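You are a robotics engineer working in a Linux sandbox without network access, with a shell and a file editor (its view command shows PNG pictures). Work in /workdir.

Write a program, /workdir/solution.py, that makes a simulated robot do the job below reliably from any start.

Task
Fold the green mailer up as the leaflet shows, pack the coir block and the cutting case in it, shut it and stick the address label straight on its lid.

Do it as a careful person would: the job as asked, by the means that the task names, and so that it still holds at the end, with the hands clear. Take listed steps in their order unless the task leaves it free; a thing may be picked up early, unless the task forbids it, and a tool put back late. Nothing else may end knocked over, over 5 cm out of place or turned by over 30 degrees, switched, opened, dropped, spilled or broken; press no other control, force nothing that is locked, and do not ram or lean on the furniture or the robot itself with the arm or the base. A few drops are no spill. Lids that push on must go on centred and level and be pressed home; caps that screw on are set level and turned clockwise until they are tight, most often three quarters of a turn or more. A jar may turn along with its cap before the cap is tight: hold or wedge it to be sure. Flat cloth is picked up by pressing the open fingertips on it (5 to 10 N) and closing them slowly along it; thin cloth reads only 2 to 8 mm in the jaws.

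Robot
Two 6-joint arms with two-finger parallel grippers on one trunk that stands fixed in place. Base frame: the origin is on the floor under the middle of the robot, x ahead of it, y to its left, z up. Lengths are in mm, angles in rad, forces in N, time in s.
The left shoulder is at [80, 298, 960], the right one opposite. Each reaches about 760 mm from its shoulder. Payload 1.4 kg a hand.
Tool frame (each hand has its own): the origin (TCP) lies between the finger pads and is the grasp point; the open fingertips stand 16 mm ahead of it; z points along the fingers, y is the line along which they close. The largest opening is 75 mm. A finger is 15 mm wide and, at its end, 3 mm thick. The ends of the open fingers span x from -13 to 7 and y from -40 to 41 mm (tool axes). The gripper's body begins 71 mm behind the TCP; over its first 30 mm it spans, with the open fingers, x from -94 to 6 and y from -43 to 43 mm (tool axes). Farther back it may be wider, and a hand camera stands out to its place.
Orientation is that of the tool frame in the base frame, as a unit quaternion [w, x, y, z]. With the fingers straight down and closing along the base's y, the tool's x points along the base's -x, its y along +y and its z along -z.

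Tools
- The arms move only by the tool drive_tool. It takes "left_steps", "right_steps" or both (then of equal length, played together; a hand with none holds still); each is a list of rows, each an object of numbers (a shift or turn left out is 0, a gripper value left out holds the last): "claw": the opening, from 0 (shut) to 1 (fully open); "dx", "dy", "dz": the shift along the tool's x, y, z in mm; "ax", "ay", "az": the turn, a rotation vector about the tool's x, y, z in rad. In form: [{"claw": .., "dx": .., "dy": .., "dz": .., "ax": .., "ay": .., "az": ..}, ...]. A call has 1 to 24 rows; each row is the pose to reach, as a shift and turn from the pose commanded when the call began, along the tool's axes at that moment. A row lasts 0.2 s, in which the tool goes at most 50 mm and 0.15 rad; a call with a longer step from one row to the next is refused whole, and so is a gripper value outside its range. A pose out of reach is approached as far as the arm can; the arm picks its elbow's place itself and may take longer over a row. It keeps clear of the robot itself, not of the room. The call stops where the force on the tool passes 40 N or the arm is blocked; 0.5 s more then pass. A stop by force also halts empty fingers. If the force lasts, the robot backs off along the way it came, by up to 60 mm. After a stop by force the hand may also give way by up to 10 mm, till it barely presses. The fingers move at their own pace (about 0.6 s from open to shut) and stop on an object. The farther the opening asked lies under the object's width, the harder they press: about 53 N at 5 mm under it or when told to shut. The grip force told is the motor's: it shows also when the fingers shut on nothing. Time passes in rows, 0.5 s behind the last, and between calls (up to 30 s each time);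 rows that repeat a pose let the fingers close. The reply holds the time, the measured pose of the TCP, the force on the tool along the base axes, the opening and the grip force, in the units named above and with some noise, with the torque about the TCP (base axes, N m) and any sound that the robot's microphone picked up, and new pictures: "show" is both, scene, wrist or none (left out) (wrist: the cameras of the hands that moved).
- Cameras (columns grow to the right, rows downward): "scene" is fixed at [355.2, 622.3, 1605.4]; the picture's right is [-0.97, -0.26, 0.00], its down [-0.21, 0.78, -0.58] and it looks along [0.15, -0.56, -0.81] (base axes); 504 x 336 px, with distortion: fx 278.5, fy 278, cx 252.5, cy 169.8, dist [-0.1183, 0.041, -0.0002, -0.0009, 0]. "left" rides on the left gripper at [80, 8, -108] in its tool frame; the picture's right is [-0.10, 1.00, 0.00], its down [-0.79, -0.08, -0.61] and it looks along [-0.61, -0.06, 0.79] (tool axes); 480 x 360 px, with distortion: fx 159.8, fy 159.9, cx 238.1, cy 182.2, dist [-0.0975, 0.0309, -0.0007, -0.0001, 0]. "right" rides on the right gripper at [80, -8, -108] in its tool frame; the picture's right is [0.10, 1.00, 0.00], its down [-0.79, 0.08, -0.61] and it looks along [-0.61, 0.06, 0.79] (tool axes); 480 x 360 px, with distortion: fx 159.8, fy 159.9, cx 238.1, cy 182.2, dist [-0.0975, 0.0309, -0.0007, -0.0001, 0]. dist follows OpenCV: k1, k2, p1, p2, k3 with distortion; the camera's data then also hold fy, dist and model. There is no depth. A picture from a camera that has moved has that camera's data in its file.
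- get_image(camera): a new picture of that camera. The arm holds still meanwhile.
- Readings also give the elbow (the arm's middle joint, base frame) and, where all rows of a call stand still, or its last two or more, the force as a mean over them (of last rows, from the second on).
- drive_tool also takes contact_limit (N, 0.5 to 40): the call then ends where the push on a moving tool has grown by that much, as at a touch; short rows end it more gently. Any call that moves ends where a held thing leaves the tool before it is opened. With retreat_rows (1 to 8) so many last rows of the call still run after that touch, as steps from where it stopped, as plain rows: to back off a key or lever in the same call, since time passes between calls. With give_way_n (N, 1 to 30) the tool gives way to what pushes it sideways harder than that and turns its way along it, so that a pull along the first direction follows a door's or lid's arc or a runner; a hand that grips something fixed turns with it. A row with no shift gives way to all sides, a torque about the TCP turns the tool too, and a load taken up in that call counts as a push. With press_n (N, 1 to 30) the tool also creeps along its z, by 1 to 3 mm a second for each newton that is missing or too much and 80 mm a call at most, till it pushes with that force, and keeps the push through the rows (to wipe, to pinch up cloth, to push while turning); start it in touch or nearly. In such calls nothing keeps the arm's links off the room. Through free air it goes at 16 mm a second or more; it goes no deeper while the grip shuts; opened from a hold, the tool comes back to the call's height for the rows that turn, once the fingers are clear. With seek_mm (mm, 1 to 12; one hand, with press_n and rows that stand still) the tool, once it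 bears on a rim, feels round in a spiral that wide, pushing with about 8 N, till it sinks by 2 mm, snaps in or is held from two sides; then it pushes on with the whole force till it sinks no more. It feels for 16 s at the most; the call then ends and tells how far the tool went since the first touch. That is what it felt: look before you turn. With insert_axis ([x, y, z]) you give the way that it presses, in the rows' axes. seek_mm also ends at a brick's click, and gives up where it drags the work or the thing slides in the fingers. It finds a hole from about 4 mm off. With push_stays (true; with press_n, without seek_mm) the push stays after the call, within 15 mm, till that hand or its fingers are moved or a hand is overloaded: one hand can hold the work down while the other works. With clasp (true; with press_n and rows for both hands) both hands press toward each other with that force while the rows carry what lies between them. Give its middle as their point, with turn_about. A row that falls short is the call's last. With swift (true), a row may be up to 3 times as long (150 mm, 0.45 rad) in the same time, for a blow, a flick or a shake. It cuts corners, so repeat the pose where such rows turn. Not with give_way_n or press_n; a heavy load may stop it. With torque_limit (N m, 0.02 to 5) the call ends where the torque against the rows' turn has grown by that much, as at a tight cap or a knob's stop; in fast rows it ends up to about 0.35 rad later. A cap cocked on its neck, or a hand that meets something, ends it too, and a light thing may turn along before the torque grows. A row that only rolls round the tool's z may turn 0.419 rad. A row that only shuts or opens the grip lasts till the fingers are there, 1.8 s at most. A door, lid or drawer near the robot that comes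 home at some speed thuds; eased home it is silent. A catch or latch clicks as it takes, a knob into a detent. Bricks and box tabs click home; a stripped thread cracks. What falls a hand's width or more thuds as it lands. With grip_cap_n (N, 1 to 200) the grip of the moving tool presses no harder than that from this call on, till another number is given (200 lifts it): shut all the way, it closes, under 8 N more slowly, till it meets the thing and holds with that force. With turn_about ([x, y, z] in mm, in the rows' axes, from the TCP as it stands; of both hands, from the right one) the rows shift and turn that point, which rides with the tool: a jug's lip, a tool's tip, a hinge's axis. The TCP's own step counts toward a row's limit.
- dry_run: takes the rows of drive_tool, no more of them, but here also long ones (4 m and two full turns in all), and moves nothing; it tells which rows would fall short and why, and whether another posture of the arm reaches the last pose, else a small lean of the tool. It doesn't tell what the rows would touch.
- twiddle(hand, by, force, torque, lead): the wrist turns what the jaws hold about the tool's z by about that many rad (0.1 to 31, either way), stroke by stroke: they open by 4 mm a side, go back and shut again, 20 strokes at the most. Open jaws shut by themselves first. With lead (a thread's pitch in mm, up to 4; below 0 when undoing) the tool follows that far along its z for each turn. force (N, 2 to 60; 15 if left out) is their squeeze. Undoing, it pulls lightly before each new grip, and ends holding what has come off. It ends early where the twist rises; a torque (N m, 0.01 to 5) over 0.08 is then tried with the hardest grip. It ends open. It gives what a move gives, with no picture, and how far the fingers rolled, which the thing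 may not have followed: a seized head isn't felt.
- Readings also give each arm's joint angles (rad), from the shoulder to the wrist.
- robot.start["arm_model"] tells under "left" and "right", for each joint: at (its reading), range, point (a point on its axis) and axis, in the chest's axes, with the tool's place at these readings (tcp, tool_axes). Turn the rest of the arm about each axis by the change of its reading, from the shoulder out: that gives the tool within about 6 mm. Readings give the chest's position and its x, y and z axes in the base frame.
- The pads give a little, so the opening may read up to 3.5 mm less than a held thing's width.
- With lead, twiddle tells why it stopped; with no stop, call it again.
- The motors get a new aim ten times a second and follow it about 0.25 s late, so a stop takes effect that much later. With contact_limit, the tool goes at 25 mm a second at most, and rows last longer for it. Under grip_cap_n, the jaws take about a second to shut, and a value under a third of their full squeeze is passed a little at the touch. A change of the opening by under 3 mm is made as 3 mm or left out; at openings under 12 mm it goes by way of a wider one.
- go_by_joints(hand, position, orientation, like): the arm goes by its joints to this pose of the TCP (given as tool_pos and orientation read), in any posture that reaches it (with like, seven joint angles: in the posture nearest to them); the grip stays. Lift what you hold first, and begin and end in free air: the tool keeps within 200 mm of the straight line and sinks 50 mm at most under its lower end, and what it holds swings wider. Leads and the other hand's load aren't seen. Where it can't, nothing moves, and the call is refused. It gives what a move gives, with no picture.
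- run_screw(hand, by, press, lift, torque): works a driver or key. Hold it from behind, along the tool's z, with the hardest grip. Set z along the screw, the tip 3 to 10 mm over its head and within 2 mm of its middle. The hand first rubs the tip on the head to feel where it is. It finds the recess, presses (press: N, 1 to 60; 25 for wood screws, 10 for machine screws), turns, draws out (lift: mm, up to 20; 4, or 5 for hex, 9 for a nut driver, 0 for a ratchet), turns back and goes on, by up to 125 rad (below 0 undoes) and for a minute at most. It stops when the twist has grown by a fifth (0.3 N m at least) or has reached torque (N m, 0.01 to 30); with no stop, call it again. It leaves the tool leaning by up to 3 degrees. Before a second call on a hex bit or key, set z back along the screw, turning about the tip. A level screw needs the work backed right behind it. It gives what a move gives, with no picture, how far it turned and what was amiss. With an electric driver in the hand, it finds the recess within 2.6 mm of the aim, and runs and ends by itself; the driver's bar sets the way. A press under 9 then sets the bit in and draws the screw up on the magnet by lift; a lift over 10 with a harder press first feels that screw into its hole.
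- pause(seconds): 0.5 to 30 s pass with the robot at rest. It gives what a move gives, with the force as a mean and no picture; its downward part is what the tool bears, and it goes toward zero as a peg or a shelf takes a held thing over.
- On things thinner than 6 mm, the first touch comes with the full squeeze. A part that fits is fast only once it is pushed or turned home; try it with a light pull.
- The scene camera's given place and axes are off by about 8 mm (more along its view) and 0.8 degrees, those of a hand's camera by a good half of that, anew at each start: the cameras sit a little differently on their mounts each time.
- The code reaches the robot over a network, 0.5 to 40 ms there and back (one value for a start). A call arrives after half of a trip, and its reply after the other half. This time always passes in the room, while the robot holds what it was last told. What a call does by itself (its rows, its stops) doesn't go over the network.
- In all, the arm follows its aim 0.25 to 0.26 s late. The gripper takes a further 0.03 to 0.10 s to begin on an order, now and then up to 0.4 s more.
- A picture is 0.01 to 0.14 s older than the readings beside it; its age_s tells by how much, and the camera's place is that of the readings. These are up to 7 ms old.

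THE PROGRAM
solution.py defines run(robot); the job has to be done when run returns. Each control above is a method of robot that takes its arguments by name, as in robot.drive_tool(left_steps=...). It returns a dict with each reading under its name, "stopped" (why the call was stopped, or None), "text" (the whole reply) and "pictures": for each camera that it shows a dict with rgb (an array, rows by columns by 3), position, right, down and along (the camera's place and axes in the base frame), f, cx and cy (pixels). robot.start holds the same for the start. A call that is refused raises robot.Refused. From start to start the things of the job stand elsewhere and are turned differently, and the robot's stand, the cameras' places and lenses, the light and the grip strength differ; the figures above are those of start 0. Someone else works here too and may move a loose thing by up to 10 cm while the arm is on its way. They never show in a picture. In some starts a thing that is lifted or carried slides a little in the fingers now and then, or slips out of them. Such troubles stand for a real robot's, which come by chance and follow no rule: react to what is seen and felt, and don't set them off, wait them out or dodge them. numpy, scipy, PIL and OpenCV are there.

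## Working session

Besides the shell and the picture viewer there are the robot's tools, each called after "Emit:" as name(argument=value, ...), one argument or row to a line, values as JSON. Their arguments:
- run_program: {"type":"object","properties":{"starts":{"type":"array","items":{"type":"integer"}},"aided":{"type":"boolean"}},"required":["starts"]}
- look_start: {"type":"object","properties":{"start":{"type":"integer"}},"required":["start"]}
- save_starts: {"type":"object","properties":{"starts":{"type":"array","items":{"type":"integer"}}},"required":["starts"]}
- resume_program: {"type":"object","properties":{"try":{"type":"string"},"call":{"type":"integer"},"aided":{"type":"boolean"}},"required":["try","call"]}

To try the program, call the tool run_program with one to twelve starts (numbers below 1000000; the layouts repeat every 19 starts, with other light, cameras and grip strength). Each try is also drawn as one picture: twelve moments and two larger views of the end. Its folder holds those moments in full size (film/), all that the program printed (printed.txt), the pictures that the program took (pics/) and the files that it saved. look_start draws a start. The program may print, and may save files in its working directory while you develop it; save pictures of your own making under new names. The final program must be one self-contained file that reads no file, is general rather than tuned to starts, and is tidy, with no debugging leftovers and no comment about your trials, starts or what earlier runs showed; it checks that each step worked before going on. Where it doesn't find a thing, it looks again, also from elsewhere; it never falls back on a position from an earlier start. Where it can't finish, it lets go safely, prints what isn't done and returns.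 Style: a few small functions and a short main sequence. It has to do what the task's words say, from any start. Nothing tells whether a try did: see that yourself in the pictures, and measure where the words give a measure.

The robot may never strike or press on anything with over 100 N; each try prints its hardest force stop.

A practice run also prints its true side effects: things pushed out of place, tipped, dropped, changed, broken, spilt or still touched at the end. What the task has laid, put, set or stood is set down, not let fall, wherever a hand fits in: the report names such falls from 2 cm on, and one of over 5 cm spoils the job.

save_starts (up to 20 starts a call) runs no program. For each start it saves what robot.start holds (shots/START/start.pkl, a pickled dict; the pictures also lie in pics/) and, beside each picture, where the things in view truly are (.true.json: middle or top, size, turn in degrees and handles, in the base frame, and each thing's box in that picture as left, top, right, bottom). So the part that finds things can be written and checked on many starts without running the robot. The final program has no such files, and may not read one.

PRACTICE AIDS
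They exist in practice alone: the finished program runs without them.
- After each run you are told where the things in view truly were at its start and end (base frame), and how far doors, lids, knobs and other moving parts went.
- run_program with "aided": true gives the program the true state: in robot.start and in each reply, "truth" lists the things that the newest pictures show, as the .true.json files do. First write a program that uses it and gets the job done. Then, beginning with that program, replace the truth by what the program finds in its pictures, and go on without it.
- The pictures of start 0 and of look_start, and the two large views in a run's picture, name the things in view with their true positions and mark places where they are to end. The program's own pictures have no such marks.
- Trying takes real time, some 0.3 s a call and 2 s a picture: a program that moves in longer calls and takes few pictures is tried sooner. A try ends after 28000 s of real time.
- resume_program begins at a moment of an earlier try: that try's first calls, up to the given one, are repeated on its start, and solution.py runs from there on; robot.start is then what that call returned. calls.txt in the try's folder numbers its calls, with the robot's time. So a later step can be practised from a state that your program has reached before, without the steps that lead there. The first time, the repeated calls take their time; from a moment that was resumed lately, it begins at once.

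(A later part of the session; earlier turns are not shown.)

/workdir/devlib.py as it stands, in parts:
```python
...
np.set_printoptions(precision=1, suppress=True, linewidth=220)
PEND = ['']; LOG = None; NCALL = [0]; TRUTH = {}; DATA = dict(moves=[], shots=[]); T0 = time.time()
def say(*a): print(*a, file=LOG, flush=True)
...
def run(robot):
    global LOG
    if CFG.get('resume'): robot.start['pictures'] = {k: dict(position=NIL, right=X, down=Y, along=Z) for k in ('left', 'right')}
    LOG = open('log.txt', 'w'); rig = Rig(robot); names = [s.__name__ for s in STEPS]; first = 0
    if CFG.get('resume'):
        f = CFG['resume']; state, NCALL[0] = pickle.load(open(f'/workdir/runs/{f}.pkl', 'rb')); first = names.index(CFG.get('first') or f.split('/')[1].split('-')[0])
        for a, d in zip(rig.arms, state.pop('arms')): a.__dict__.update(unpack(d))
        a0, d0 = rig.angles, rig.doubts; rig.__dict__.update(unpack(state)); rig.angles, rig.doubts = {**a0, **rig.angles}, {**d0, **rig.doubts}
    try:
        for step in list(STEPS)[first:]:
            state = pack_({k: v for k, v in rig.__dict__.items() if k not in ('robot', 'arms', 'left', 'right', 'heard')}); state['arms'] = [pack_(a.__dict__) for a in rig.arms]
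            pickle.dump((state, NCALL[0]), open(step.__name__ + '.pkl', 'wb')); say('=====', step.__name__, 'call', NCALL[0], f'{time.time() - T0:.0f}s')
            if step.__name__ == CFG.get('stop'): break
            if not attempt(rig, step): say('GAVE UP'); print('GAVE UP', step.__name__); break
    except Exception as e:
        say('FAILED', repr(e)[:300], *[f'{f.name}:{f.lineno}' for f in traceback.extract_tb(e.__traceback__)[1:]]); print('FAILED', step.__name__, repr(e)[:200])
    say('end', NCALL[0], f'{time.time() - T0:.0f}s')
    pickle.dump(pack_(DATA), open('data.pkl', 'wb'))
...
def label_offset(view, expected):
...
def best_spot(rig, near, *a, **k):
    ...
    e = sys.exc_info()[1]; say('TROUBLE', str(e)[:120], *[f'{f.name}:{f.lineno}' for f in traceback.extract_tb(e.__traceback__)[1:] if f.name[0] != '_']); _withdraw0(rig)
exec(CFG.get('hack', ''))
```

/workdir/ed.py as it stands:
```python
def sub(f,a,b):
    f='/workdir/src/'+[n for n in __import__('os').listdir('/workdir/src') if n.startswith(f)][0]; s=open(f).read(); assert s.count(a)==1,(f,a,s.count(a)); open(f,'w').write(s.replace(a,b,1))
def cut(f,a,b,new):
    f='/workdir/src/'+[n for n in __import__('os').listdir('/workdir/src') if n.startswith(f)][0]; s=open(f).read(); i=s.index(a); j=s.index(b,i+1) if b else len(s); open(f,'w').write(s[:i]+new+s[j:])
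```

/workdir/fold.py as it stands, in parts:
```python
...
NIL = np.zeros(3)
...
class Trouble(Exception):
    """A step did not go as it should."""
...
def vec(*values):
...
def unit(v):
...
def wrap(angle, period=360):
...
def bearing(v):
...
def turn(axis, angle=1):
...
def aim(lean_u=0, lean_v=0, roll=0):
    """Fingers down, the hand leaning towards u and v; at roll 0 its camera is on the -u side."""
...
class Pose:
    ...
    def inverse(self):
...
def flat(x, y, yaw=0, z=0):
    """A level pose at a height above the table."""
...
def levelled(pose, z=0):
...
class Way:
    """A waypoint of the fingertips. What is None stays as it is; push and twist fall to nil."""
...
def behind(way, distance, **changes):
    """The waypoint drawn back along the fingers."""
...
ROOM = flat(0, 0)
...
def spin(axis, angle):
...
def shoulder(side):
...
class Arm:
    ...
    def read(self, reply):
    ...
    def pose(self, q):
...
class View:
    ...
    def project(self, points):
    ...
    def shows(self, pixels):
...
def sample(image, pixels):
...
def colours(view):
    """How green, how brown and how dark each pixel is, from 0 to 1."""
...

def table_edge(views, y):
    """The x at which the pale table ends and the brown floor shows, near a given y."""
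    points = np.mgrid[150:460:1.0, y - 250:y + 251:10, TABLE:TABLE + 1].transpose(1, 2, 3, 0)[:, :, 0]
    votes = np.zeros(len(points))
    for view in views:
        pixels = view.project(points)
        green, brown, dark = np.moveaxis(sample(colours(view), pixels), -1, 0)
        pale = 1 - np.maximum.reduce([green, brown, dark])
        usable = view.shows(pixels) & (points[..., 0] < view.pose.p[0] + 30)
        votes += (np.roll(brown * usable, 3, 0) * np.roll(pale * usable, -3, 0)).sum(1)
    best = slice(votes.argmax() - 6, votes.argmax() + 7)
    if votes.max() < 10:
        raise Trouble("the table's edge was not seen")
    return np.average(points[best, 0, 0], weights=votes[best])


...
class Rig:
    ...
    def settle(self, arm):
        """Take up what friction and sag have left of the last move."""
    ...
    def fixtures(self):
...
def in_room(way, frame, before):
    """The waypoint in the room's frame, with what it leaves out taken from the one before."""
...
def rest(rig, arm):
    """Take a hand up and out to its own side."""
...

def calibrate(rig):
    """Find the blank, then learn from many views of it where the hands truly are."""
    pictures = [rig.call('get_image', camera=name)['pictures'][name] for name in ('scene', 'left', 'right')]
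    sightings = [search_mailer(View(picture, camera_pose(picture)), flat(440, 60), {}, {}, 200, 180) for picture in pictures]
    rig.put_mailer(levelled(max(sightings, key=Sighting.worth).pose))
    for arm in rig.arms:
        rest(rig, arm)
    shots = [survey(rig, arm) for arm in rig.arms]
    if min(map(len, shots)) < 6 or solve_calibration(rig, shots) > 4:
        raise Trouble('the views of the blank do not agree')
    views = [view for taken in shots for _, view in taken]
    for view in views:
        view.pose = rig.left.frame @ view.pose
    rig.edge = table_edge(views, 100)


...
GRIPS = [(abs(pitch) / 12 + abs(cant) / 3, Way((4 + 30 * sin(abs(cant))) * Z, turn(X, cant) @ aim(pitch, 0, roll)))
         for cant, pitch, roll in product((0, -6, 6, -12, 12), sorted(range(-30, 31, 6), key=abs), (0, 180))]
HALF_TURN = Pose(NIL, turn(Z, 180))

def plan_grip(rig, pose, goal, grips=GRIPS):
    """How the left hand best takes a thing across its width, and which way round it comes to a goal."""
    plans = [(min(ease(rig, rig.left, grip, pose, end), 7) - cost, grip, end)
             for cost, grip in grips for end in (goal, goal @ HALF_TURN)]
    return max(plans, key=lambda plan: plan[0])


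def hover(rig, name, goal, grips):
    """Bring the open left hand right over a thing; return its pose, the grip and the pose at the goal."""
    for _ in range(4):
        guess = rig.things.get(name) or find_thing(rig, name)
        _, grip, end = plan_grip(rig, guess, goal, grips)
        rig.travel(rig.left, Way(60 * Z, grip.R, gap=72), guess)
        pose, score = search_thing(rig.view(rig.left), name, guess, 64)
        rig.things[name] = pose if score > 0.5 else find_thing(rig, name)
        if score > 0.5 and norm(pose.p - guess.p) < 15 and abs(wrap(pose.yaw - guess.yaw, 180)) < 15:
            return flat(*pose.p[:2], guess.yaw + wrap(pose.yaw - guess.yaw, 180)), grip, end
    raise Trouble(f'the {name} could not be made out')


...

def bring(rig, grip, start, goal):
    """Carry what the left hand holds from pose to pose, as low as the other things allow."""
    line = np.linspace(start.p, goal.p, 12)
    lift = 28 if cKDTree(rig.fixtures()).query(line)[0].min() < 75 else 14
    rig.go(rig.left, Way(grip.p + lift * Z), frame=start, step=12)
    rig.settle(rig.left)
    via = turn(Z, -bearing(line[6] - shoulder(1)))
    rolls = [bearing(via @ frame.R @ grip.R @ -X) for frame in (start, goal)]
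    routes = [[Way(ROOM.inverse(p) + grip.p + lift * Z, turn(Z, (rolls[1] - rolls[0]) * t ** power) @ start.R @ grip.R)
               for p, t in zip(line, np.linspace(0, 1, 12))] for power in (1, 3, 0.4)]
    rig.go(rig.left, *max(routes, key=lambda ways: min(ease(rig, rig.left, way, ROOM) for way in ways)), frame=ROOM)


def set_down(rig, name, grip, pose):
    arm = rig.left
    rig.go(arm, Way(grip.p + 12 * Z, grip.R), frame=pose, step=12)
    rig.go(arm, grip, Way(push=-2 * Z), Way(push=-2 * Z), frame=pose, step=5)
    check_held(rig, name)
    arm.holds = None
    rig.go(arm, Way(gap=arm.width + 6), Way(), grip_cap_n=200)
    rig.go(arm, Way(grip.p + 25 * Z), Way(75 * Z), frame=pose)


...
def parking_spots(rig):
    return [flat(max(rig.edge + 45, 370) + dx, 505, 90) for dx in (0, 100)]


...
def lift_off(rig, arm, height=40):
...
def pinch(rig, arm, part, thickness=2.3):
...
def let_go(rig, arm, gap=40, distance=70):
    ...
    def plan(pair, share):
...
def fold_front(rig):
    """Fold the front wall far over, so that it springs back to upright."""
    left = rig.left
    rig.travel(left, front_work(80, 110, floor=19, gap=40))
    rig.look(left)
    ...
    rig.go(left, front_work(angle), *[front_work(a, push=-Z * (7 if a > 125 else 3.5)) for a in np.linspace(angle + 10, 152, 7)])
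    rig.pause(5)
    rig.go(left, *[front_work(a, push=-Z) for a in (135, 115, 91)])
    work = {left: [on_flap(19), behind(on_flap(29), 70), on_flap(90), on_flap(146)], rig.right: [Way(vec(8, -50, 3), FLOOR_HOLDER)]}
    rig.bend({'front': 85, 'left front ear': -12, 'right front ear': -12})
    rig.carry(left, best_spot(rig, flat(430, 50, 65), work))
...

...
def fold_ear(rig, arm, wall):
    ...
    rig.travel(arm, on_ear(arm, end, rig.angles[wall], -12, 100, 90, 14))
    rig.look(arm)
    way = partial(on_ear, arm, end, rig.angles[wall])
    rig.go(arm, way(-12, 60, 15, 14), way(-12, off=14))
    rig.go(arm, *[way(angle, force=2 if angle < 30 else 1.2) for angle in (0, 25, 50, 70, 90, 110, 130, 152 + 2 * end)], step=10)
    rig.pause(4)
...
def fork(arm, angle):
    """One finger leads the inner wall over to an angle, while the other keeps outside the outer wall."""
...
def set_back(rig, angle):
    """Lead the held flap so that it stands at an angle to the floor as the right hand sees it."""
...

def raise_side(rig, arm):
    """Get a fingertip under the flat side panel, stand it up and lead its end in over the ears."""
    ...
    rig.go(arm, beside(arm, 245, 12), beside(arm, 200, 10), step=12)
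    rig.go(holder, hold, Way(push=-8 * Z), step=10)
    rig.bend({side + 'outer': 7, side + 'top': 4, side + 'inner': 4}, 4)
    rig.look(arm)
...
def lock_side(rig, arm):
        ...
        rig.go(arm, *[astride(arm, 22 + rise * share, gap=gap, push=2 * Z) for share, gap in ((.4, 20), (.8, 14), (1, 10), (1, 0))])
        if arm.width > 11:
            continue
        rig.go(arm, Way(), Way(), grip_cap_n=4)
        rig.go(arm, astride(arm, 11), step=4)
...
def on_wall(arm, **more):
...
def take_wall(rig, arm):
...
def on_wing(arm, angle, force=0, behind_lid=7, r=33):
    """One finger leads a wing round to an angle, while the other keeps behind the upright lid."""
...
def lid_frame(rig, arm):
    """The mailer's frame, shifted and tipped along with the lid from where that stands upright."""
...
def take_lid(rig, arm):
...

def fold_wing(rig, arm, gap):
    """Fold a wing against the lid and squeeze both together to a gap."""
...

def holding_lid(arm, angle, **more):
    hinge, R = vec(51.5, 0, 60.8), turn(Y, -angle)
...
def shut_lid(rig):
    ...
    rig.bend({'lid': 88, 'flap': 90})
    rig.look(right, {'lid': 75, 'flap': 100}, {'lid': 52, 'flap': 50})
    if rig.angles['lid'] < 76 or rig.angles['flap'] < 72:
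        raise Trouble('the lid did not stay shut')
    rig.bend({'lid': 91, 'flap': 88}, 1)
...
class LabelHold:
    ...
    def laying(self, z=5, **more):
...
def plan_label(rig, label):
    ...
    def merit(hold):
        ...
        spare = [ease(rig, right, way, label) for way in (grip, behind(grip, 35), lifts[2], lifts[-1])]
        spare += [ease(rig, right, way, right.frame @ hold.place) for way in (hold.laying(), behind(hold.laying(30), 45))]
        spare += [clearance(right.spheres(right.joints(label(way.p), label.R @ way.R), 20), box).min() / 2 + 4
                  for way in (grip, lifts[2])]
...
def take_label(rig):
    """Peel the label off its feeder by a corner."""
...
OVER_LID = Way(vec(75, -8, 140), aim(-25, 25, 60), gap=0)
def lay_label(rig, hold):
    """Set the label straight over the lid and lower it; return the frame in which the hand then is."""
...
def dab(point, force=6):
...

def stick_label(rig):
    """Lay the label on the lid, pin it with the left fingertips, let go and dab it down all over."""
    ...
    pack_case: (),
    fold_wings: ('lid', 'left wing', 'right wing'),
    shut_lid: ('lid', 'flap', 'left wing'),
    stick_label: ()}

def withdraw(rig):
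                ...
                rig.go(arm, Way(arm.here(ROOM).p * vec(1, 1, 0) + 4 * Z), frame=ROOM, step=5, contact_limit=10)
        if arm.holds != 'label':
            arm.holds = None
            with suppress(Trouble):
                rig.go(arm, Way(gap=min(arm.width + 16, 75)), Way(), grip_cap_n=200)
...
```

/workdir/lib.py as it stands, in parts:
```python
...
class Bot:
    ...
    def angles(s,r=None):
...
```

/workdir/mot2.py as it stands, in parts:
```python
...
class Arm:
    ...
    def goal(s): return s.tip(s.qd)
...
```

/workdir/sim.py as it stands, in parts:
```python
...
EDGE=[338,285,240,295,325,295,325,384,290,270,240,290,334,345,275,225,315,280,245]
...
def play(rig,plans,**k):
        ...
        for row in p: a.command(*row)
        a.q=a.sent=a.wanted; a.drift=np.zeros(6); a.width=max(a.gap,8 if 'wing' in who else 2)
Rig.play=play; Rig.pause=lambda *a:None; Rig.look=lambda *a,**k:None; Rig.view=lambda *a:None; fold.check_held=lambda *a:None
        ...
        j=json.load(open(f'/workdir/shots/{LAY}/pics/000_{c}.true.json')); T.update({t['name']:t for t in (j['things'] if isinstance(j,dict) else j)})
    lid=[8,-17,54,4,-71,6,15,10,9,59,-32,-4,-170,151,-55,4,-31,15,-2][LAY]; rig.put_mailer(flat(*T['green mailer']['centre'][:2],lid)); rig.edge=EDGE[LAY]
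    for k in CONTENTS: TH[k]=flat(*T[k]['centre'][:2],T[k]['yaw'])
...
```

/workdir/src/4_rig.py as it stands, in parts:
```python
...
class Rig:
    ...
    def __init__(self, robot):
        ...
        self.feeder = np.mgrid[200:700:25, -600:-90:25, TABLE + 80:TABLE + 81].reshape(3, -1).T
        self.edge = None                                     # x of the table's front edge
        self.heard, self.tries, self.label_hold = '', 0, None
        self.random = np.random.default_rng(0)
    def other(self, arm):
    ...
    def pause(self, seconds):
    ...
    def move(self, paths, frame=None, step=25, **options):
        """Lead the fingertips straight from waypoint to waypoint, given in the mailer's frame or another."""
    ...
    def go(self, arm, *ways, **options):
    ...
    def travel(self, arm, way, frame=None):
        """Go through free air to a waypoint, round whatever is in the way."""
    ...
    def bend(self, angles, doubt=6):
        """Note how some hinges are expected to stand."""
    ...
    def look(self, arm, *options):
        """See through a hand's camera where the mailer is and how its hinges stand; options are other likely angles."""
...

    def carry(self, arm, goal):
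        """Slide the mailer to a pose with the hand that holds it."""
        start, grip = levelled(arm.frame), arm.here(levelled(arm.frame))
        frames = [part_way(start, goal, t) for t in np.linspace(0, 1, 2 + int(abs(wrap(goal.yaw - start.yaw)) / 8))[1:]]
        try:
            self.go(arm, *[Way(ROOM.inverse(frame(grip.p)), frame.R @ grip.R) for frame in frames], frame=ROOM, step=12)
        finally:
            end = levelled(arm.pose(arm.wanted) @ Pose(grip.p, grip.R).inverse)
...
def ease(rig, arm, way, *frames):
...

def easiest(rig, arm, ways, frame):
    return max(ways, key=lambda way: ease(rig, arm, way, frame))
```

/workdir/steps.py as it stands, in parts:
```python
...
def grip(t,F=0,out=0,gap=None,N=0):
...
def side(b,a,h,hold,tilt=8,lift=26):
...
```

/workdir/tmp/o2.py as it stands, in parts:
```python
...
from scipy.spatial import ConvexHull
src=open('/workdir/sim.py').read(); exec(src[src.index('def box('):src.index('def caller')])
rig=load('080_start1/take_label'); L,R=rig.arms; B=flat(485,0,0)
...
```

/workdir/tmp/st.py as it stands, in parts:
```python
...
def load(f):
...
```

View /workdir/tmp/c.png

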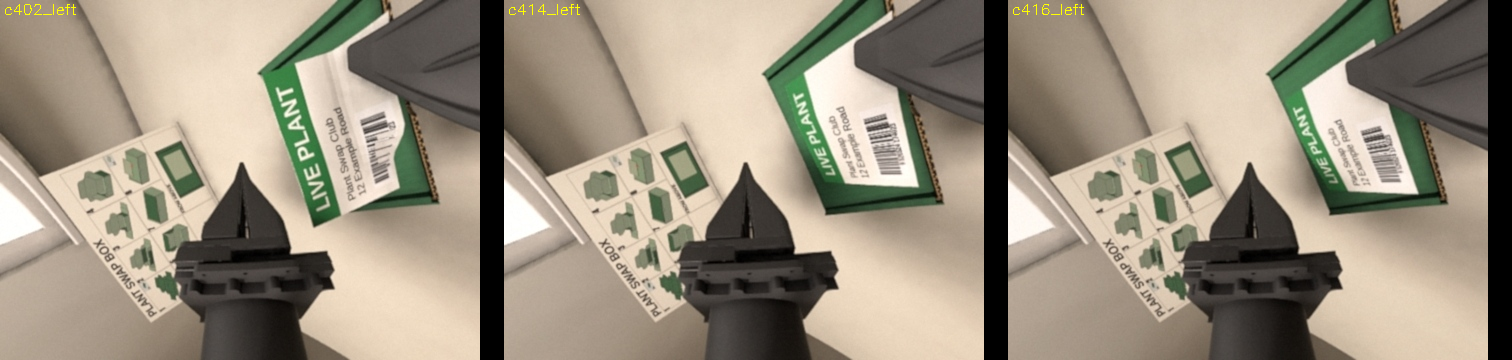

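```bash
cd /workdir
cat > tmp/e1.py <<'EOF'
from ed import *
# table edges
cut('3', 'def table_edge(', None, '''def table_edge(views, frame, length, width):
    """The point along a frame's x at which the brown floor gives way to the pale table, or None."""
    points = frame(np.mgrid[0:length:1.0, -width:width + 1:10, 0:1].transpose(1, 2, 3, 0)[:, :, 0])
    votes = np.zeros(length)
    for view in views:
        pixels = view.project(points)
        green, brown, dark = np.moveaxis(sample(colours(view), pixels), -1, 0)
        pale = 1 - np.maximum.reduce([green, brown, dark])
        usable = view.shows(pixels) & (np.arange(length) < frame.inverse(view.pose.p)[0] + 30)[:, None]
        votes[3:-3] += ((brown * usable)[:-6] * (pale * usable)[6:]).sum(1)
    if votes.max() > 10:
        return frame(X * np.average(np.arange(length), weights=votes * (abs(np.arange(length) - votes.argmax()) < 7)))


''')
sub('4', "        self.edge = None                                     # x of the table's front edge\n", "        self.edge = self.end = None                          # x of the table's front edge, y of its left end\n")
sub('5', '''    rig.edge = table_edge(views, 100)
''', '''    measure_table(rig, views)
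''')
sub('5', 'def calibrate(rig):', '''def measure_table(rig, views):
    """Find the table's front edge and, if that is within reach, its left end."""
    edge = table_edge(views, flat(150, 100), 310, 250)
    if edge is None:
        raise Trouble("the table's edge was not seen")
    rig.travel(rig.left, Way((400, 480, 230), aim(), gap=0), ROOM)
    end = table_edge([rig.view(rig.left)], flat(edge[0] + 150, 660, -90), 200, 130)
    rig.edge, rig.end = edge[0], 660 if end is None else end[1]


def calibrate(rig):''')
sub('6', '''    return [flat(max(rig.edge + 45, 370) + dx, 505, 90) for dx in (0, 100)]''', '''    return [flat(max(rig.edge + 45, 370) + dx, min(rig.end - 72, 505), 90) for dx in (0, 100)]''')
sub('6', '''    plans = [(min(ease(rig, rig.left, grip, pose, end), 7) - cost, grip, end)
''', '''    plans = [(min(ease(rig, rig.left, grip, pose, end, levelled(pose, 28), levelled(end, 28)), 7) - cost, grip, end)
''')
# carry with a push
sub('4', '''    def carry(self, arm, goal):
        """Slide the mailer to a pose with the hand that holds it."""''', '''    def carry(self, arm, goal, weight=0):
        """Slide the mailer to a pose with the hand that holds it; a weight on it keeps it from chattering."""''')
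sub('4', '''            self.go(arm, *[Way(ROOM.inverse(frame(grip.p)), frame.R @ grip.R) for frame in frames], frame=ROOM, step=12)
''', '''            ways = [Way(ROOM.inverse(frame(grip.p)), frame.R @ grip.R, push=-weight * Z) for frame in frames]
            self.go(arm, *ways, frame=ROOM, step=12)
''')
sub('4', "np.linspace(0, 1, 2 + int(abs(wrap(goal.yaw - start.yaw)) / 8))[1:]]", "np.linspace(0, 1, 2 + int(abs(wrap(goal.yaw - start.yaw)) / 8))]")
# side checks
sub('8_', '''    rig.look(arm)
    if holder.holds == 'flap':
        set_back(rig, 91)
''', '''    rig.look(arm, dict.fromkeys((side + 'outer', side + 'top', side + 'inner'), 0))
    if rig.angles[side + 'outer'] < 3:
        raise Trouble(f'the fingertips are not under the {side}side panel')
    if holder.holds == 'flap':
        set_back(rig, 91)
''')
sub('8_', '''    rig.go(holder, hold, Way(push=-8 * Z), step=10)
''', '''    rig.go(holder, hold, step=10)
    check_seat(holder)
    rig.go(holder, Way(push=-8 * Z))
''')
sub('8_', '''def raise_side(rig, arm):''', '''def check_seat(holder):
    if holder.pose(holder.at).p[2] > holder.pose(holder.wanted).p[2] + 10:
        raise Trouble(f'the {holder.holds} has slid in the {holder.name} hand')


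def raise_side(rig, arm):''')
sub('8_', '''    rig.look(arm)
    rig.go(arm, *[fork(arm, angle) for angle in (210, 225, 240)], step=8)
''', '''    rig.look(arm, dict.fromkeys((side + 'outer', side + 'top', side + 'inner'), 0))
    if rig.angles[side + 'outer'] < 60:
        raise Trouble(f'the {side}side panel did not come up')
    rig.go(arm, *[fork(arm, angle) for angle in (210, 225, 240)], step=8)
''')
sub('8_', '''        if arm.width > 11:
            continue
''', '''        if arm.width < 7:
            break
        if arm.width > 11:
            continue
''')
# wings
cut('8p', 'def fold_wing(rig, arm, gap):', 'def holding_lid(', '''def squeezing(arm, gap):
    """Waypoints that lay a half folded wing against the lid and squeeze both together to a gap."""
    return [on_wing(arm, 145, 0, 5), on_wing(arm, 158, 0, 3), Way((52 - max(gap, 5) / 2, 52 * arm.side, 108), gap=gap), Way()]


def fold_wing(rig, arm, gap):
    """Fold a wing against the lid, which the other hand holds."""
    way = partial(on_wing, arm)
    rig.go(rig.other(arm), Way(push=-6 * Z))
    rig.travel(arm, behind(way(-18), 55), lid_frame(rig, arm))
    rig.look(arm)
    lid = lid_frame(rig, arm)
    rig.go(arm, behind(way(-18), 45), way(-18), frame=lid)
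    rig.go(arm, way(0, 6), way(20, 6, r=36), way(40, 5, r=38), frame=lid, step=8)
    rig.go(arm, *[way(angle, 4.5) for angle in (70, 90, 110)], way(130), frame=lid, step=8)
    rig.go(arm, *squeezing(arm, gap), frame=lid, step=8, grip_cap_n=25)
    rig.pause(6)


def press_wings_in(rig):
    """Press both folded wings in at once, so that the box stays where it is, till the left one lies against the lid."""
    left, right = rig.arms
    for arm in rig.arms:
        rig.travel(arm, behind(on_wing(arm, 75), 55), lid_frame(rig, arm))
        rig.look(arm)
    lid = lid_frame(rig, left)
    rig.move({arm: [behind(on_wing(arm, 75), 45), on_wing(arm, 75), on_wing(arm, 90, 1), on_wing(arm, 110, 2),
                    on_wing(arm, 130, 2), *squeezing(arm, gap)] for arm, gap in ((left, 0), (right, 18))}, lid, 8, grip_cap_n=25)
    let_go(rig, right, 20)
    rest(rig, right)


def take_left_wing(rig):
    """Get the lid into the left hand, together with its wing, which is folded against it."""
    left, right = rig.arms
    if left.holds == 'lid':
        return
    if rig.angles['right wing'] > 45:
        press_wings_in(rig)
    else:
        take_lid(rig, right)
        if left.holds:
            let_go(rig, left, 36, 80)
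        fold_wing(rig, left, 0)
    pinch(rig, left, 'lid', 7)
    rig.bend({'left wing': 172}, 1)
    if right.holds:
        let_go(rig, right, 30, 85)


def turn_for_shutting(rig):
    """Turn the box back, so that each hand has a wing on its side."""
    left = rig.left
    take_wall(rig, left)
    work = {arm: [behind(on_wing(arm, -18), 55), on_wing(arm, 90), on_wing(arm, 172)] for arm in rig.arms}
    work[left].append(on_wall(left))
    rig.carry(left, best_spot(rig, flat(455, 10, 2), work), 3)
    rig.go(left, Way())


def fold_wings(rig):
    right = rig.right
    take_left_wing(rig)
    fold_wing(rig, right, 18)
    let_go(rig, right, 20)
    rig.bend({'right wing': 94})
    rig.look(right, {'right wing': 10})
    if rig.angles['right wing'] < 45:
        raise Trouble('the right wing did not stay in')
    rig.bend({'right wing': 93}, 1)
    rest(rig, right)


''')
sub('8p', '''    rig.pause(5)
    lift_off(rig, right, 80)
''', '''    rig.pause(5)
    home = right.frame.inverse(right.pose(right.at).p)[2] < 72
    lift_off(rig, right, 80)
''')
sub('8p', '''    rig.look(right, {'lid': 75, 'flap': 100}, {'lid': 52, 'flap': 50})
    if rig.angles['lid'] < 76 or rig.angles['flap'] < 72:
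''', '''    rig.look(right, {'lid': 66, 'flap': 103}, {'lid': 46, 'flap': 68})
    if rig.angles['lid'] < (60 if home else 80):
''')
# label
sub('8q', '''        spare += [ease(rig, right, way, right.frame @ hold.place) for way in (hold.laying(), behind(hold.laying(30), 45))]
''', '''        lids = [right.frame @ hold.place @ Pose(NIL, turn(Z, skew)) for skew in (-8, 8)]
        spare += [ease(rig, right, way, *lids) for way in (hold.laying(), behind(hold.laying(), 20))]
''')
cut('8q', 'def stick_label(rig):', None, '''def leave_label(rig, hold, frame):
    """Open the right fingers and draw them out from under the label's corner, backwards if the arm can."""
    right, way = rig.right, hold.laying(7, gap=8)
    right.holds = None
    with suppress(Trouble):
        rig.go(right, way, Way(), frame=frame)
    exits = [unit(share * hold.corner * Y - way.R[:, 2]) for share in (0, 1, 4)]
    out = max(exits, key=lambda out: min(ease(rig, right, Way(way.p + 30 * out, way.R), frame), 2))
    for shift in (15 * out, 28 * out, 45 * out + 20 * Z):
        with suppress(Trouble):
            rig.go(right, Way(way.p + shift), frame=frame, step=5)


def stick_label(rig):
    """Lay the label on the lid, pin it with the left fingertips and let go."""
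    left = rig.left
    if rig.right.holds != 'label':
        take_label(rig)
    hold = rig.label_hold
    frame = lay_label(rig, hold)
    pin = (22, -10 * hold.corner)
    with suppress(Trouble):
        rig.go(rig.right, hold.laying(), frame=frame, step=4)
        rig.go(left, Way(hold.place((*pin, 45)), aim(-2, 26, 60)))
        rig.go(left, *dab(pin), Way(push=-3 * Z), frame=levelled(left.frame) @ hold.place)
    leave_label(rig, hold, frame)


def smooth_label(rig):
    """Dab the label down all over, and see that it lies straight."""
    left, place = rig.left, rig.label_hold.place
    lift_off(rig, left, 30)
    rig.travel(left, Way((40, 110, 150), aim(-2, 26, 60), gap=0))
    rest(rig, rig.right)
    for point in ((0, 0), (25, -38), (25, 38), (0, 38), (0, -38), (-25, 0), (-25, -38), (-25, 38)):
        with suppress(Trouble):
            rig.go(left, *dab(point), Way(), Way(vec(*point, 20)), frame=levelled(left.frame) @ place)
    rig.travel(left, OVER_LID)
    offset = label_offset(rig.look(left), levelled(left.frame) @ place)
    rest(rig, left)
    if abs(offset.yaw) > 5:
        print('Not done: the label is not straight')


''')
sub('9', '''    fold_wings: ('lid', 'left wing', 'right wing'),
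    shut_lid: ('lid', 'flap', 'left wing'),
    stick_label: ()}''', '''    turn_for_shutting: (),
    fold_wings: ('lid', 'right wing'),
    shut_lid: ('lid', 'flap'),
    stick_label: (),
    smooth_label: ()}''')
sub('9', '''        if arm.holds != 'label':
            arm.holds = None
''', '''        if rig.angles[arm.name + ' wing'] > 120:
            rig.bend({arm.name + ' wing': 103}, 1)
        if arm.holds != 'label':
            arm.holds = None
''')
cut('4', 'def easiest(', None, '')
EOF
PYTHONPATH=. python3 tmp/e1.py && tail -5 src/4_rig.py && python3 - <<'EOF'
import re
s=open('/workdir/devlib.py').read()
s=s.replace("""        f = CFG['resume']; state""","""        f = CFG['resume']
        if not isinstance(f, str): f = min(f, key=lambda f: sum(norm(d['q'] - a.q) for a, d in zip(rig.arms, pickle.load(open(f'/workdir/runs/{f}.pkl', 'rb'))[0]['arms'])))
        RES[0] = f; rig.end = 660; say('resume', f); state""")
s=s.replace("first = names.index(CFG.get('first') or f.split('/')[1].split('-')[0])","first = CFG.get('first') or f.split('/')[1].split('-')[0]; first = names.index(first.get(f, f.split('/')[1]) if isinstance(first, dict) else first)")
s=s.replace("PEND = ['']; ","PEND = ['']; RES = ['']; ")
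s=s.replace("exec(CFG.get('hack', ''))","""_mt0 = measure_table
def measure_table(rig, views): _mt0(rig, views); say('table', round(rig.edge), round(rig.end))
exec(CFG.get('hack', ''))""")
open('/workdir/devlib.py','w').write(s)
s=open('/workdir/sim.py').read()
s=s.replace("rig.edge=EDGE[LAY]","rig.edge=EDGE[LAY]; rig.end=525 if LAY==17 else 600")
open('/workdir/sim.py','w').write(s)
EOF
echo "fold.check_seat=lambda *a:None" >> simhooks.py; ./build final; (./sim.py 0,1,2,3,4,5 > tmp/s1.txt & ./sim.py 6,7,8,9,10,11 > tmp/s2.txt & ./sim.py 12,13,14,15,16,17,18 > tmp/s3.txt; wait); cat tmp/s[123].txt | cut -c1-200 | head -60; grep '=====' runs/091_start{10,13,9}/log.txt | grep -E 'wings|shut'
```

```text
def ease(rig, arm, way, *frames):
    return comfort(rig, arm, way, np.array([frame.p for frame in frames]), np.array([frame.R for frame in frames])).min()


0 TROUBLE the right side wall did not click ['fold_right_side:1473', 'fold_side:1450', 'lock_side:1416']
1 TROUBLE the right side wall did not click ['fold_right_side:1473', 'fold_side:1450', 'lock_side:1416']
2 TROUBLE the right side wall did not click ['fold_right_side:1473', 'fold_side:1450', 'lock_side:1416']
3 TROUBLE the right side wall did not click ['fold_right_side:1473', 'fold_side:1450', 'lock_side:1416']
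4 TROUBLE the right side wall did not click ['fold_right_side:1473', 'fold_side:1450', 'lock_side:1416']
5 TROUBLE the right side wall did not click ['fold_right_side:1473', 'fold_side:1450', 'lock_side:1416']
travel:674<find_thing:924 rslack 0:2j3 1:2j3 2:2j3 4:2j3
fold_front:1218<<module>:77 llow 0:12 1:12 2:12 3:12 4:12 5:12
raise_side:1358<roll_side:1386 rfix 1:11motor
travel:674<find_thing:924 lslack 2:2j3 2:2j3
take_front:1169<crease_walls:1187 rfix 4:11motor
carry:739<crease_walls:1192 rfix 4:11motor
pick:967<park:1008 lfix 5:11fin-
bring:985<park:1009 lfix 5:10tip+
6 TROUBLE the left arm cannot reach [513. 457. 753.] ['clear_table:1030', 'park:1009', 'bring:985']
7 TROUBLE the right side wall did not click ['fold_right_side:1473', 'fold_side:1450', 'lock_side:1416']
8 TROUBLE the right side wall did not click ['fold_right_side:1473', 'fold_side:1450', 'lock_side:1416']
9 TROUBLE the right side wall did not click ['fold_right_side:1473', 'fold_side:1450', 'lock_side:1416']
10 TROUBLE the right side wall did not click ['fold_right_side:1473', 'fold_side:1450', 'lock_side:1416']
11 TROUBLE the right side wall did not click ['fold_right_side:1473', 'fold_side:1450', 'lock_side:1416']
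travel:674<find_thing:924 rslack 7:2j3 9:2j3 10:2j3 11:2j3
fold_front:1218<<module>:77 llow 7:12 8:12 9:12 10:12 11:12
raise_side:1358<roll_side:1386 rfix 8:11motor
travel:674<rock_blank:1150 ltrunk 10:12
rock_blank:1151<take_front:1163 ltrunk 10:12
settle:692<rock_blank:1152 ltrunk 10:13
rock_blank:1153<take_front:1163 ltrunk 10:13
rock_blank:1156<take_front:1163 ltrunk 10:12
12 TROUBLE the right side wall did not click ['fold_right_side:1473', 'fold_side:1450', 'lock_side:1416']
13 TROUBLE the right side wall did not click ['fold_right_side:1473', 'fold_side:1450', 'lock_side:1416']
14 TROUBLE the right side wall did not click ['fold_right_side:1473', 'fold_side:1450', 'lock_side:1416']
15 TROUBLE the right side wall did not click ['fold_right_side:1473', 'fold_side:1450', 'lock_side:1416']
16 TROUBLE the right side wall did not click ['fold_right_side:1473', 'fold_side:1450', 'lock_side:1416']
17 TROUBLE the right side wall did not click ['fold_right_side:1473', 'fold_side:1450', 'lock_side:1416']
18 TROUBLE the right side wall did not click ['fold_right_side:1473', 'fold_side:1450', 'lock_side:1416']
travel:674<find_thing:924 rslack 12:2j3 13:2j3 14:2j3 16:2j3 17:2j3
fold_front:1218<<module>:77 llow 12:12 13:12 14:12 15:12 16:12 17:12 18:12
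travel:674<hover:949 lslack 13:1j2 14:2j3
pick:965<park:1008 lslack 13:2j2
settle:692<pick:966 lslack 13:3j2
travel:674<rock_blank:1145 rfix 13:10fin-
rock_blank:1154<take_front:1163 rfix 13:10plate
travel:674<find_thing:924 lslack 14:2j3 14:2j3 17:2j3 17:2j3
travel:674<rock_blank:1150 ltrunk 15:11 18:14
rock_blank:1151<take_front:1163 ltrunk 15:11 18:14
settle:692<rock_blank:1152 ltrunk 15:14
rock_blank:1153<take_front:1163 ltrunk 15:14
rock_blank:1156<take_front:1163 ltrunk 15:11 18:14
bring:985<park:1009 lfix 18:11tip+
runs/091_start10/log.txt:===== fold_wings call 296 917s
runs/091_start10/log.txt:===== shut_lid call 330 1105s
runs/091_start13/log.txt:===== fold_wings call 292 913s
runs/091_start13/log.txt:===== shut_lid call 326 1090s
runs/091_start9/log.txt:===== fold_wings call 277 824s
```

```bash
cd /workdir && cat > tmp/e2.py <<'EOF'
from ed import *
cut('6', 'def plan_grip(', 'def hover(', '''def plan_route(rig, grip, start, goal):
    """How easily the left hand carries a thing from pose to pose, and the poses, as low as other things allow."""
    line = np.linspace(start.p, goal.p, 12)
    lift = 28 if cKDTree(rig.fixtures()).query(line)[0].min() < 75 else 14
    via = turn(Z, -bearing(line[6] - shoulder(1)))
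    first, last = (bearing(via @ pose.R @ grip.R @ -X) for pose in (start, goal))
    routes = [[Pose(p + lift * Z, R) for p, R in zip(line, spin(2, np.radians(start.yaw + (last - first) * shares)))]
              for shares in np.linspace(0, 1, 12) ** vec(1, 3, 0.4)[:, None]]
    return max(((ease(rig, rig.left, grip, start, goal, *route), route) for route in routes), key=lambda plan: plan[0])


def plan_grip(rig, pose, goal, grips=GRIPS):
    """How the left hand best takes a thing across its width, and which way round it comes to a goal."""
    plans = [(min(plan_route(rig, grip, pose, end)[0], 7) - cost, grip, end)
             for cost, grip in grips for end in (goal, goal @ HALF_TURN)]
    return max(plans, key=lambda plan: plan[0])


''')
cut('6', 'def bring(', 'def set_down(', '''def bring(rig, grip, start, goal):
    first, *others = (in_room(grip, pose, Way()) for pose in plan_route(rig, grip, start, goal)[1])
    rig.go(rig.left, first, frame=ROOM, step=12)
    rig.settle(rig.left)
    rig.go(rig.left, *others, frame=ROOM)


''')
EOF
PYTHONPATH=. python3 tmp/e2.py; sed -i "s/8 if 'wing' in who else 2/8 if 'wing' in who or 'lock' in who else 2/" sim.py; ./build final; time (./sim.py 0,1,2,3,4,5 > tmp/s1.txt & ./sim.py 6,7,8,9,10,11 > tmp/s2.txt & ./sim.py 12,13,14,15,16,17,18 > tmp/s3.txt; wait); cat tmp/s[123].txt | grep -v 'find_thing\|llow\|rock_blank' | cut -c1-200 | head -60
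```

```text
bend_flap:1707<tuck_flap:1725 gap 0:22 1:22 2:22 3:22 4:22 5:22
bend_flap:1707<tuck_flap:1726 gap 0:18 1:18 2:18 3:18 4:18 5:18
bend_flap:1707<tuck_flap:1727 gap 0:19 1:19 2:19 3:19 4:19 5:19
tuck_flap:1728<shut_lid:1739 gap 0:21 1:21 2:21 3:21 4:21 5:21
peel:1818<take_label:1842 rfix 0:5tip+ 1:5tip+ 2:1tip- 3:1tip- 4:8tip+ 5:2tip-
peel:1819<take_label:1842 rfix 0:0tip+ 1:-0tip+ 2:-0tip- 3:-0tip- 4:1tip+ 5:-1tip-
peel:1820<take_label:1842 rfix 0:3tip+ 1:6tip- 2:1tip- 3:2tip- 4:5tip+ 5:2tip-
raise_side:1363<roll_side:1391 rfix 1:11motor
take_front:1174<crease_walls:1192 rfix 4:11motor
carry:739<crease_walls:1197 rfix 4:11motor
pick:978<park:1013 lfix 5:11fin-
bend_flap:1707<tuck_flap:1725 gap 6:22 7:22 8:22 9:22 10:22 11:22
bend_flap:1707<tuck_flap:1726 gap 6:18 7:18 8:18 9:18 10:18 11:18
bend_flap:1707<tuck_flap:1727 gap 6:19 7:19 8:19 9:19 10:19 11:19
tuck_flap:1728<shut_lid:1739 gap 6:21 7:21 8:21 9:21 10:21 11:21
peel:1818<take_label:1842 rfix 6:6tip+ 7:6tip- 8:5tip+ 9:5tip+ 10:5fin- 11:6tip-
peel:1819<take_label:1842 rfix 6:-1tip+ 7:-1tip- 8:-0tip+ 9:-0tip+ 10:-1tip- 11:-1tip-
peel:1820<take_label:1842 rfix 6:3tip+ 7:2tip- 8:6tip- 9:6tip- 10:1tip- 11:2tip-
raise_side:1363<roll_side:1391 rfix 8:11motor
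travel:674<lay_label:1865 gap 9:23
bend_flap:1707<tuck_flap:1725 gap 12:22 13:22 14:22 15:22 16:22 17:22 18:22
bend_flap:1707<tuck_flap:1726 gap 12:18 13:18 14:18 15:18 16:18 17:18 18:18
bend_flap:1707<tuck_flap:1727 gap 12:19 13:19 14:19 15:19 16:19 17:19 18:19
tuck_flap:1728<shut_lid:1739 gap 12:21 13:21 14:21 15:21 16:21 17:21 18:21
peel:1818<take_label:1842 rfix 12:6tip+ 13:6tip+ 14:5fin- 15:5tip+ 16:6tip- 17:6tip+ 18:6tip+
peel:1819<take_label:1842 rfix 12:-1tip+ 13:-1tip+ 14:-0tip- 15:0tip+ 16:-1tip- 17:0tip+ 18:0tip+
peel:1820<take_label:1842 rfix 12:2tip+ 13:2tip+ 14:2tip- 15:5tip+ 16:2tip- 17:3tip+ 18:3tip+
travel:674<hover:960 lslack 13:1j2 14:2j3
pick:976<park:1013 lslack 13:2j2
settle:692<pick:977 lslack 13:3j2
smooth_label:1921<<module>:77 lslack 14:1j2
travel:674<lay_label:1865 gap 15:17 17:23 18:24
bring:990<park:1014 lfix 18:12tip+
real	1m35.819s
user	2m59.180s
sys	0m2.658s
```

```bash
cd /workdir && ./b 'show=("press_wings_in",), resume=["091_start13/fold_wings","091_start10/fold_wings"], first="turn_for_shutting", hack="""
_tf = tuck_flap
def tuck_flap(rig):
    if rig.tries == 0 and "13" in RES[0]: raise Trouble("injected")
    _tf(rig)
    if rig.tries == 0: raise Trouble("injected")
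"""'
```

```text
(no output)
```

Emit:
resume_program(
  try="091_start13",
  call=292,
  aided=true,
)

```text
start 13: the program ran to its end; ended at 889 s after 126 calls; force stops 0; side effects: none; picture: runs/092_start13/film.png
truly, at the start (base frame, mm): green mailer middle [500.0, 85.0, 736.0], turned 61.0 degrees; coir block middle [432.0, 473.0, 743.0], turned 22.0 degrees; green mailer inside top [496.0, 87.0, 738.0], turned 61.0 degrees; cutting case middle [640.0, 396.0, 743.0], turned 90.0 degrees; address label middle [433.0, -247.0, 810.0], turned -113.0 degrees; green mailer left lid wing middle [308.0, 68.0, 736.0], turned to 0.0 degrees (shut 90.0, open 0.0); green mailer left back ear middle [375.0, 22.0, 736.0], turned to 0.0 degrees (shut 90.0, open 0.0); green mailer right lid wing middle [409.0, 255.0, 736.0], turned to 0.0 degrees (shut 90.0, open 0.0); green mailer left inner wall middle [409.0, -82.0, 736.0], turned to -0.0 degrees (shut 90.0, open 0.0); green mailer left wall top middle [424.0, -54.0, 736.0], turned to -0.0 degrees (shut 90.0, open 0.0); green mailer tuck flap middle [292.0, 198.0, 736.0], turned to -0.0 degrees (shut 90.0, open 0.0); green mailer left outer wall middle [440.0, -25.0, 736.0], turned to -0.0 degrees (shut 90.0, open 0.0); green mailer lid middle [359.0, 161.0, 736.0], turned to -0.0 degrees (shut 90.0, open 0.0); green mailer right back ear middle [485.0, 224.0, 736.0], turned to 0.0 degrees (shut 90.0, open 0.0); green mailer back wall middle [429.0, 124.0, 736.0], turned to -0.0 degrees (shut 90.0, open 0.0); green mailer left front ear middle [515.0, -54.0, 736.0], turned to -0.0 degrees (shut 90.0, open 0.0)
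truly, at the end (base frame, mm): green mailer middle [535.0, 42.0, 736.0], turned -89.0 degrees; green mailer inside top [539.0, 42.0, 738.0], turned -89.0 degrees; cutting case middle [516.0, 45.0, 763.0], turned -95.0 degrees; address label middle [433.0, -247.0, 810.0], turned -113.0 degrees; label feeder middle [477.0, -266.0, 772.0], turned -113.0 degrees; green mailer left wall top middle [533.0, 135.0, 796.0], turned to 85.2 degrees (shut 90.0, open 0.0); green mailer left lid wing middle [567.0, 122.0, 846.0], turned to 103.6 degrees (shut 90.0, open 0.0); green mailer left outer wall middle [533.0, 138.0, 766.0], turned to 89.5 degrees (shut 90.0, open 0.0); green mailer left inner wall middle [533.0, 131.0, 767.0], turned to 94.1 degrees (shut 90.0, open 0.0); green mailer right wall top middle [537.0, -50.0, 796.0], turned to 89.0 degrees (shut 90.0, open 0.0); green mailer right lid wing middle [569.0, -40.0, 846.0], turned to 93.7 degrees (shut 90.0, open 0.0); green mailer front wall middle [483.0, 41.0, 766.0], turned to 89.6 degrees (shut 90.0, open 0.0)
truly, parts that move: green mailer left lid wing turns from 90 (shut) to 0 (open) degrees: 0 at the start, 0 to 172 on the way, 103.6 at the end; green mailer left back ear turns from 90 (shut) to 0 (open) degrees: 0 at the start, -6.4 to 155.8 on the way, 89.4 at the end; green mailer right lid wing turns from 90 (shut) to 0 (open) degrees: 0 at the start, 0 to 159.2 on the way, 93.7 at the end; green mailer left inner wall turns from 90 (shut) to 0 (open) degrees: -0 at the start, -3.7 to 109.1 on the way, 94.1 at the end; green mailer left wall top turns from 90 (shut) to 0 (open) degrees: -0 at the start, -3.9 to 99.2 on the way, 85.2 at the end; green mailer tuck flap turns from 90 (shut) to 0 (open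) degrees: -0 at the start, -6.3 to 2.6 on the way, -0.5 at the end; green mailer left outer wall turns from 90 (shut) to 0 (open) degrees: -0 at the start, -3.8 to 90.4 on the way, 89.5 at the end; green mailer lid turns from 90 (shut) to 0 (open) degrees: -0 at the start, -14.3 to 14.8 on the way, -1.5 at the end
fold_wings: the right wing did not stay in
fold_wings: the right arm cannot reach [ 552. -135.  872.]
fold_wings: the right arm cannot reach [ 551. -134.  859.]
fold_wings: the right arm cannot reach [ 572. -111.  853.]
fold_wings: the lid is not in the left hand
GAVE UP fold_wings
```

Emit:
resume_program(
  try="091_start10",
  call=296,
  aided=true,
)

```text
start 10: the program ran to its end; ended at 891 s after 131 calls; force stops 0; side effects: none; picture: runs/093_start10/film.png
truly, at the start (base frame, mm): green mailer middle [379.0, 11.0, 736.0], turned -122.0 degrees; coir block middle [319.0, 303.0, 743.0], turned 48.0 degrees; green mailer inside top [382.0, 9.0, 738.0], turned -122.0 degrees; cutting case middle [476.0, 376.0, 743.0], turned 69.0 degrees; address label middle [463.0, -340.0, 810.0], turned -95.0 degrees; green mailer left front ear middle [371.0, 151.0, 736.0], turned to -0.0 degrees (shut 90.0, open 0.0); green mailer left wall top middle [462.0, 146.0, 736.0], turned to -0.0 degrees (shut 90.0, open 0.0); green mailer left outer wall middle [445.0, 118.0, 736.0], turned to -0.0 degrees (shut 90.0, open 0.0); green mailer left inner wall middle [479.0, 173.0, 736.0], turned to -0.0 degrees (shut 90.0, open 0.0); green mailer front wall middle [310.0, 54.0, 736.0], turned to 0.0 degrees (shut 90.0, open 0.0); label feeder middle [511.0, -344.0, 772.0], turned -95.0 degrees; green mailer left back ear middle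 [507.0, 68.0, 736.0], turned to 0.0 degrees (shut 90.0, open 0.0); green mailer back wall middle [448.0, -31.0, 736.0], turned to -0.0 degrees (shut 90.0, open 0.0); green mailer right front ear middle [251.0, -45.0, 736.0], turned to -0.0 degrees (shut 90.0, open 0.0); green mailer right inner wall middle [279.0, -151.0, 736.0], turned to 0.0 degrees (shut 90.0, open 0.0); green mailer left lid wing middle [571.0, 17.0, 736.0], turned to 0.0 degrees (shut 90.0, open 0.0)
truly, at the end (base frame, mm): green mailer inside top [491.0, -32.0, 738.0], turned -88.0 degrees; address label middle [484.0, -35.0, 795.0], turned -88.0 degrees; label feeder middle [511.0, -344.0, 772.0], turned -95.0 degrees; green mailer right wall top middle [489.0, -125.0, 796.0], turned to 86.6 degrees (shut 90.0, open 0.0); green mailer right front ear middle [460.0, -126.0, 765.0], turned to 89.4 degrees (shut 90.0, open 0.0); green mailer right outer wall middle [489.0, -129.0, 766.0], turned to 89.5 degrees (shut 90.0, open 0.0); green mailer right inner wall middle [489.0, -121.0, 767.0], turned to 92.7 degrees (shut 90.0, open 0.0); green mailer right lid wing middle [490.0, -116.0, 772.0], turned to 93.3 degrees (shut 90.0, open 0.0); green mailer left wall top middle [484.0, 60.0, 796.0], turned to 85.2 degrees (shut 90.0, open 0.0); green mailer left front ear middle [455.0, 59.0, 765.0], turned to 89.4 degrees (shut 90.0, open 0.0); green mailer left outer wall middle [484.0, 63.0, 766.0], turned to 89.5 degrees (shut 90.0, open 0.0); green mailer left inner wall middle [484.0, 56.0, 767.0], turned to 94.1 degrees (shut 90.0, open 0.0); green mailer front wall middle [435.0, -34.0, 766.0], turned to 89.3 degrees (shut 90.0, open 0.0); green mailer tuck flap middle [438.0, -34.0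, 765.0], turned to 88.1 degrees (shut 90.0, open 0.0); green mailer lid middle [487.0, -33.0, 793.0], turned to 91.5 degrees (shut 90.0, open 0.0)
truly, parts that move: green mailer left front ear turns from 90 (shut) to 0 (open) degrees: -0 at the start, -29.1 to 155.2 on the way, 89.4 at the end; green mailer left wall top turns from 90 (shut) to 0 (open) degrees: -0 at the start, -5.3 to 99.4 on the way, 85.2 at the end; green mailer left outer wall turns from 90 (shut) to 0 (open) degrees: -0 at the start, -6.7 to 90.4 on the way, 89.5 at the end; green mailer left inner wall turns from 90 (shut) to 0 (open) degrees: -0 at the start, -2.6 to 108.6 on the way, 94.1 at the end; green mailer front wall turns from 90 (shut) to 0 (open) degrees: 0 at the start, 0 to 149 on the way, 89.3 at the end; green mailer left back ear turns from 90 (shut) to 0 (open) degrees: 0 at the start, -6 to 153.3 on the way, 89.5 at the end; green mailer back wall turns from 90 (shut) to 0 (open) degrees: -0 at the start, -0 to 138.7 on the way, 91.2 at the end; green mailer right front ear turns from 90 (shut) to 0 (open) degrees: -0 at the start, -29.1 to 154.9 on the way, 89.4 at the end
shut_lid: injected
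```

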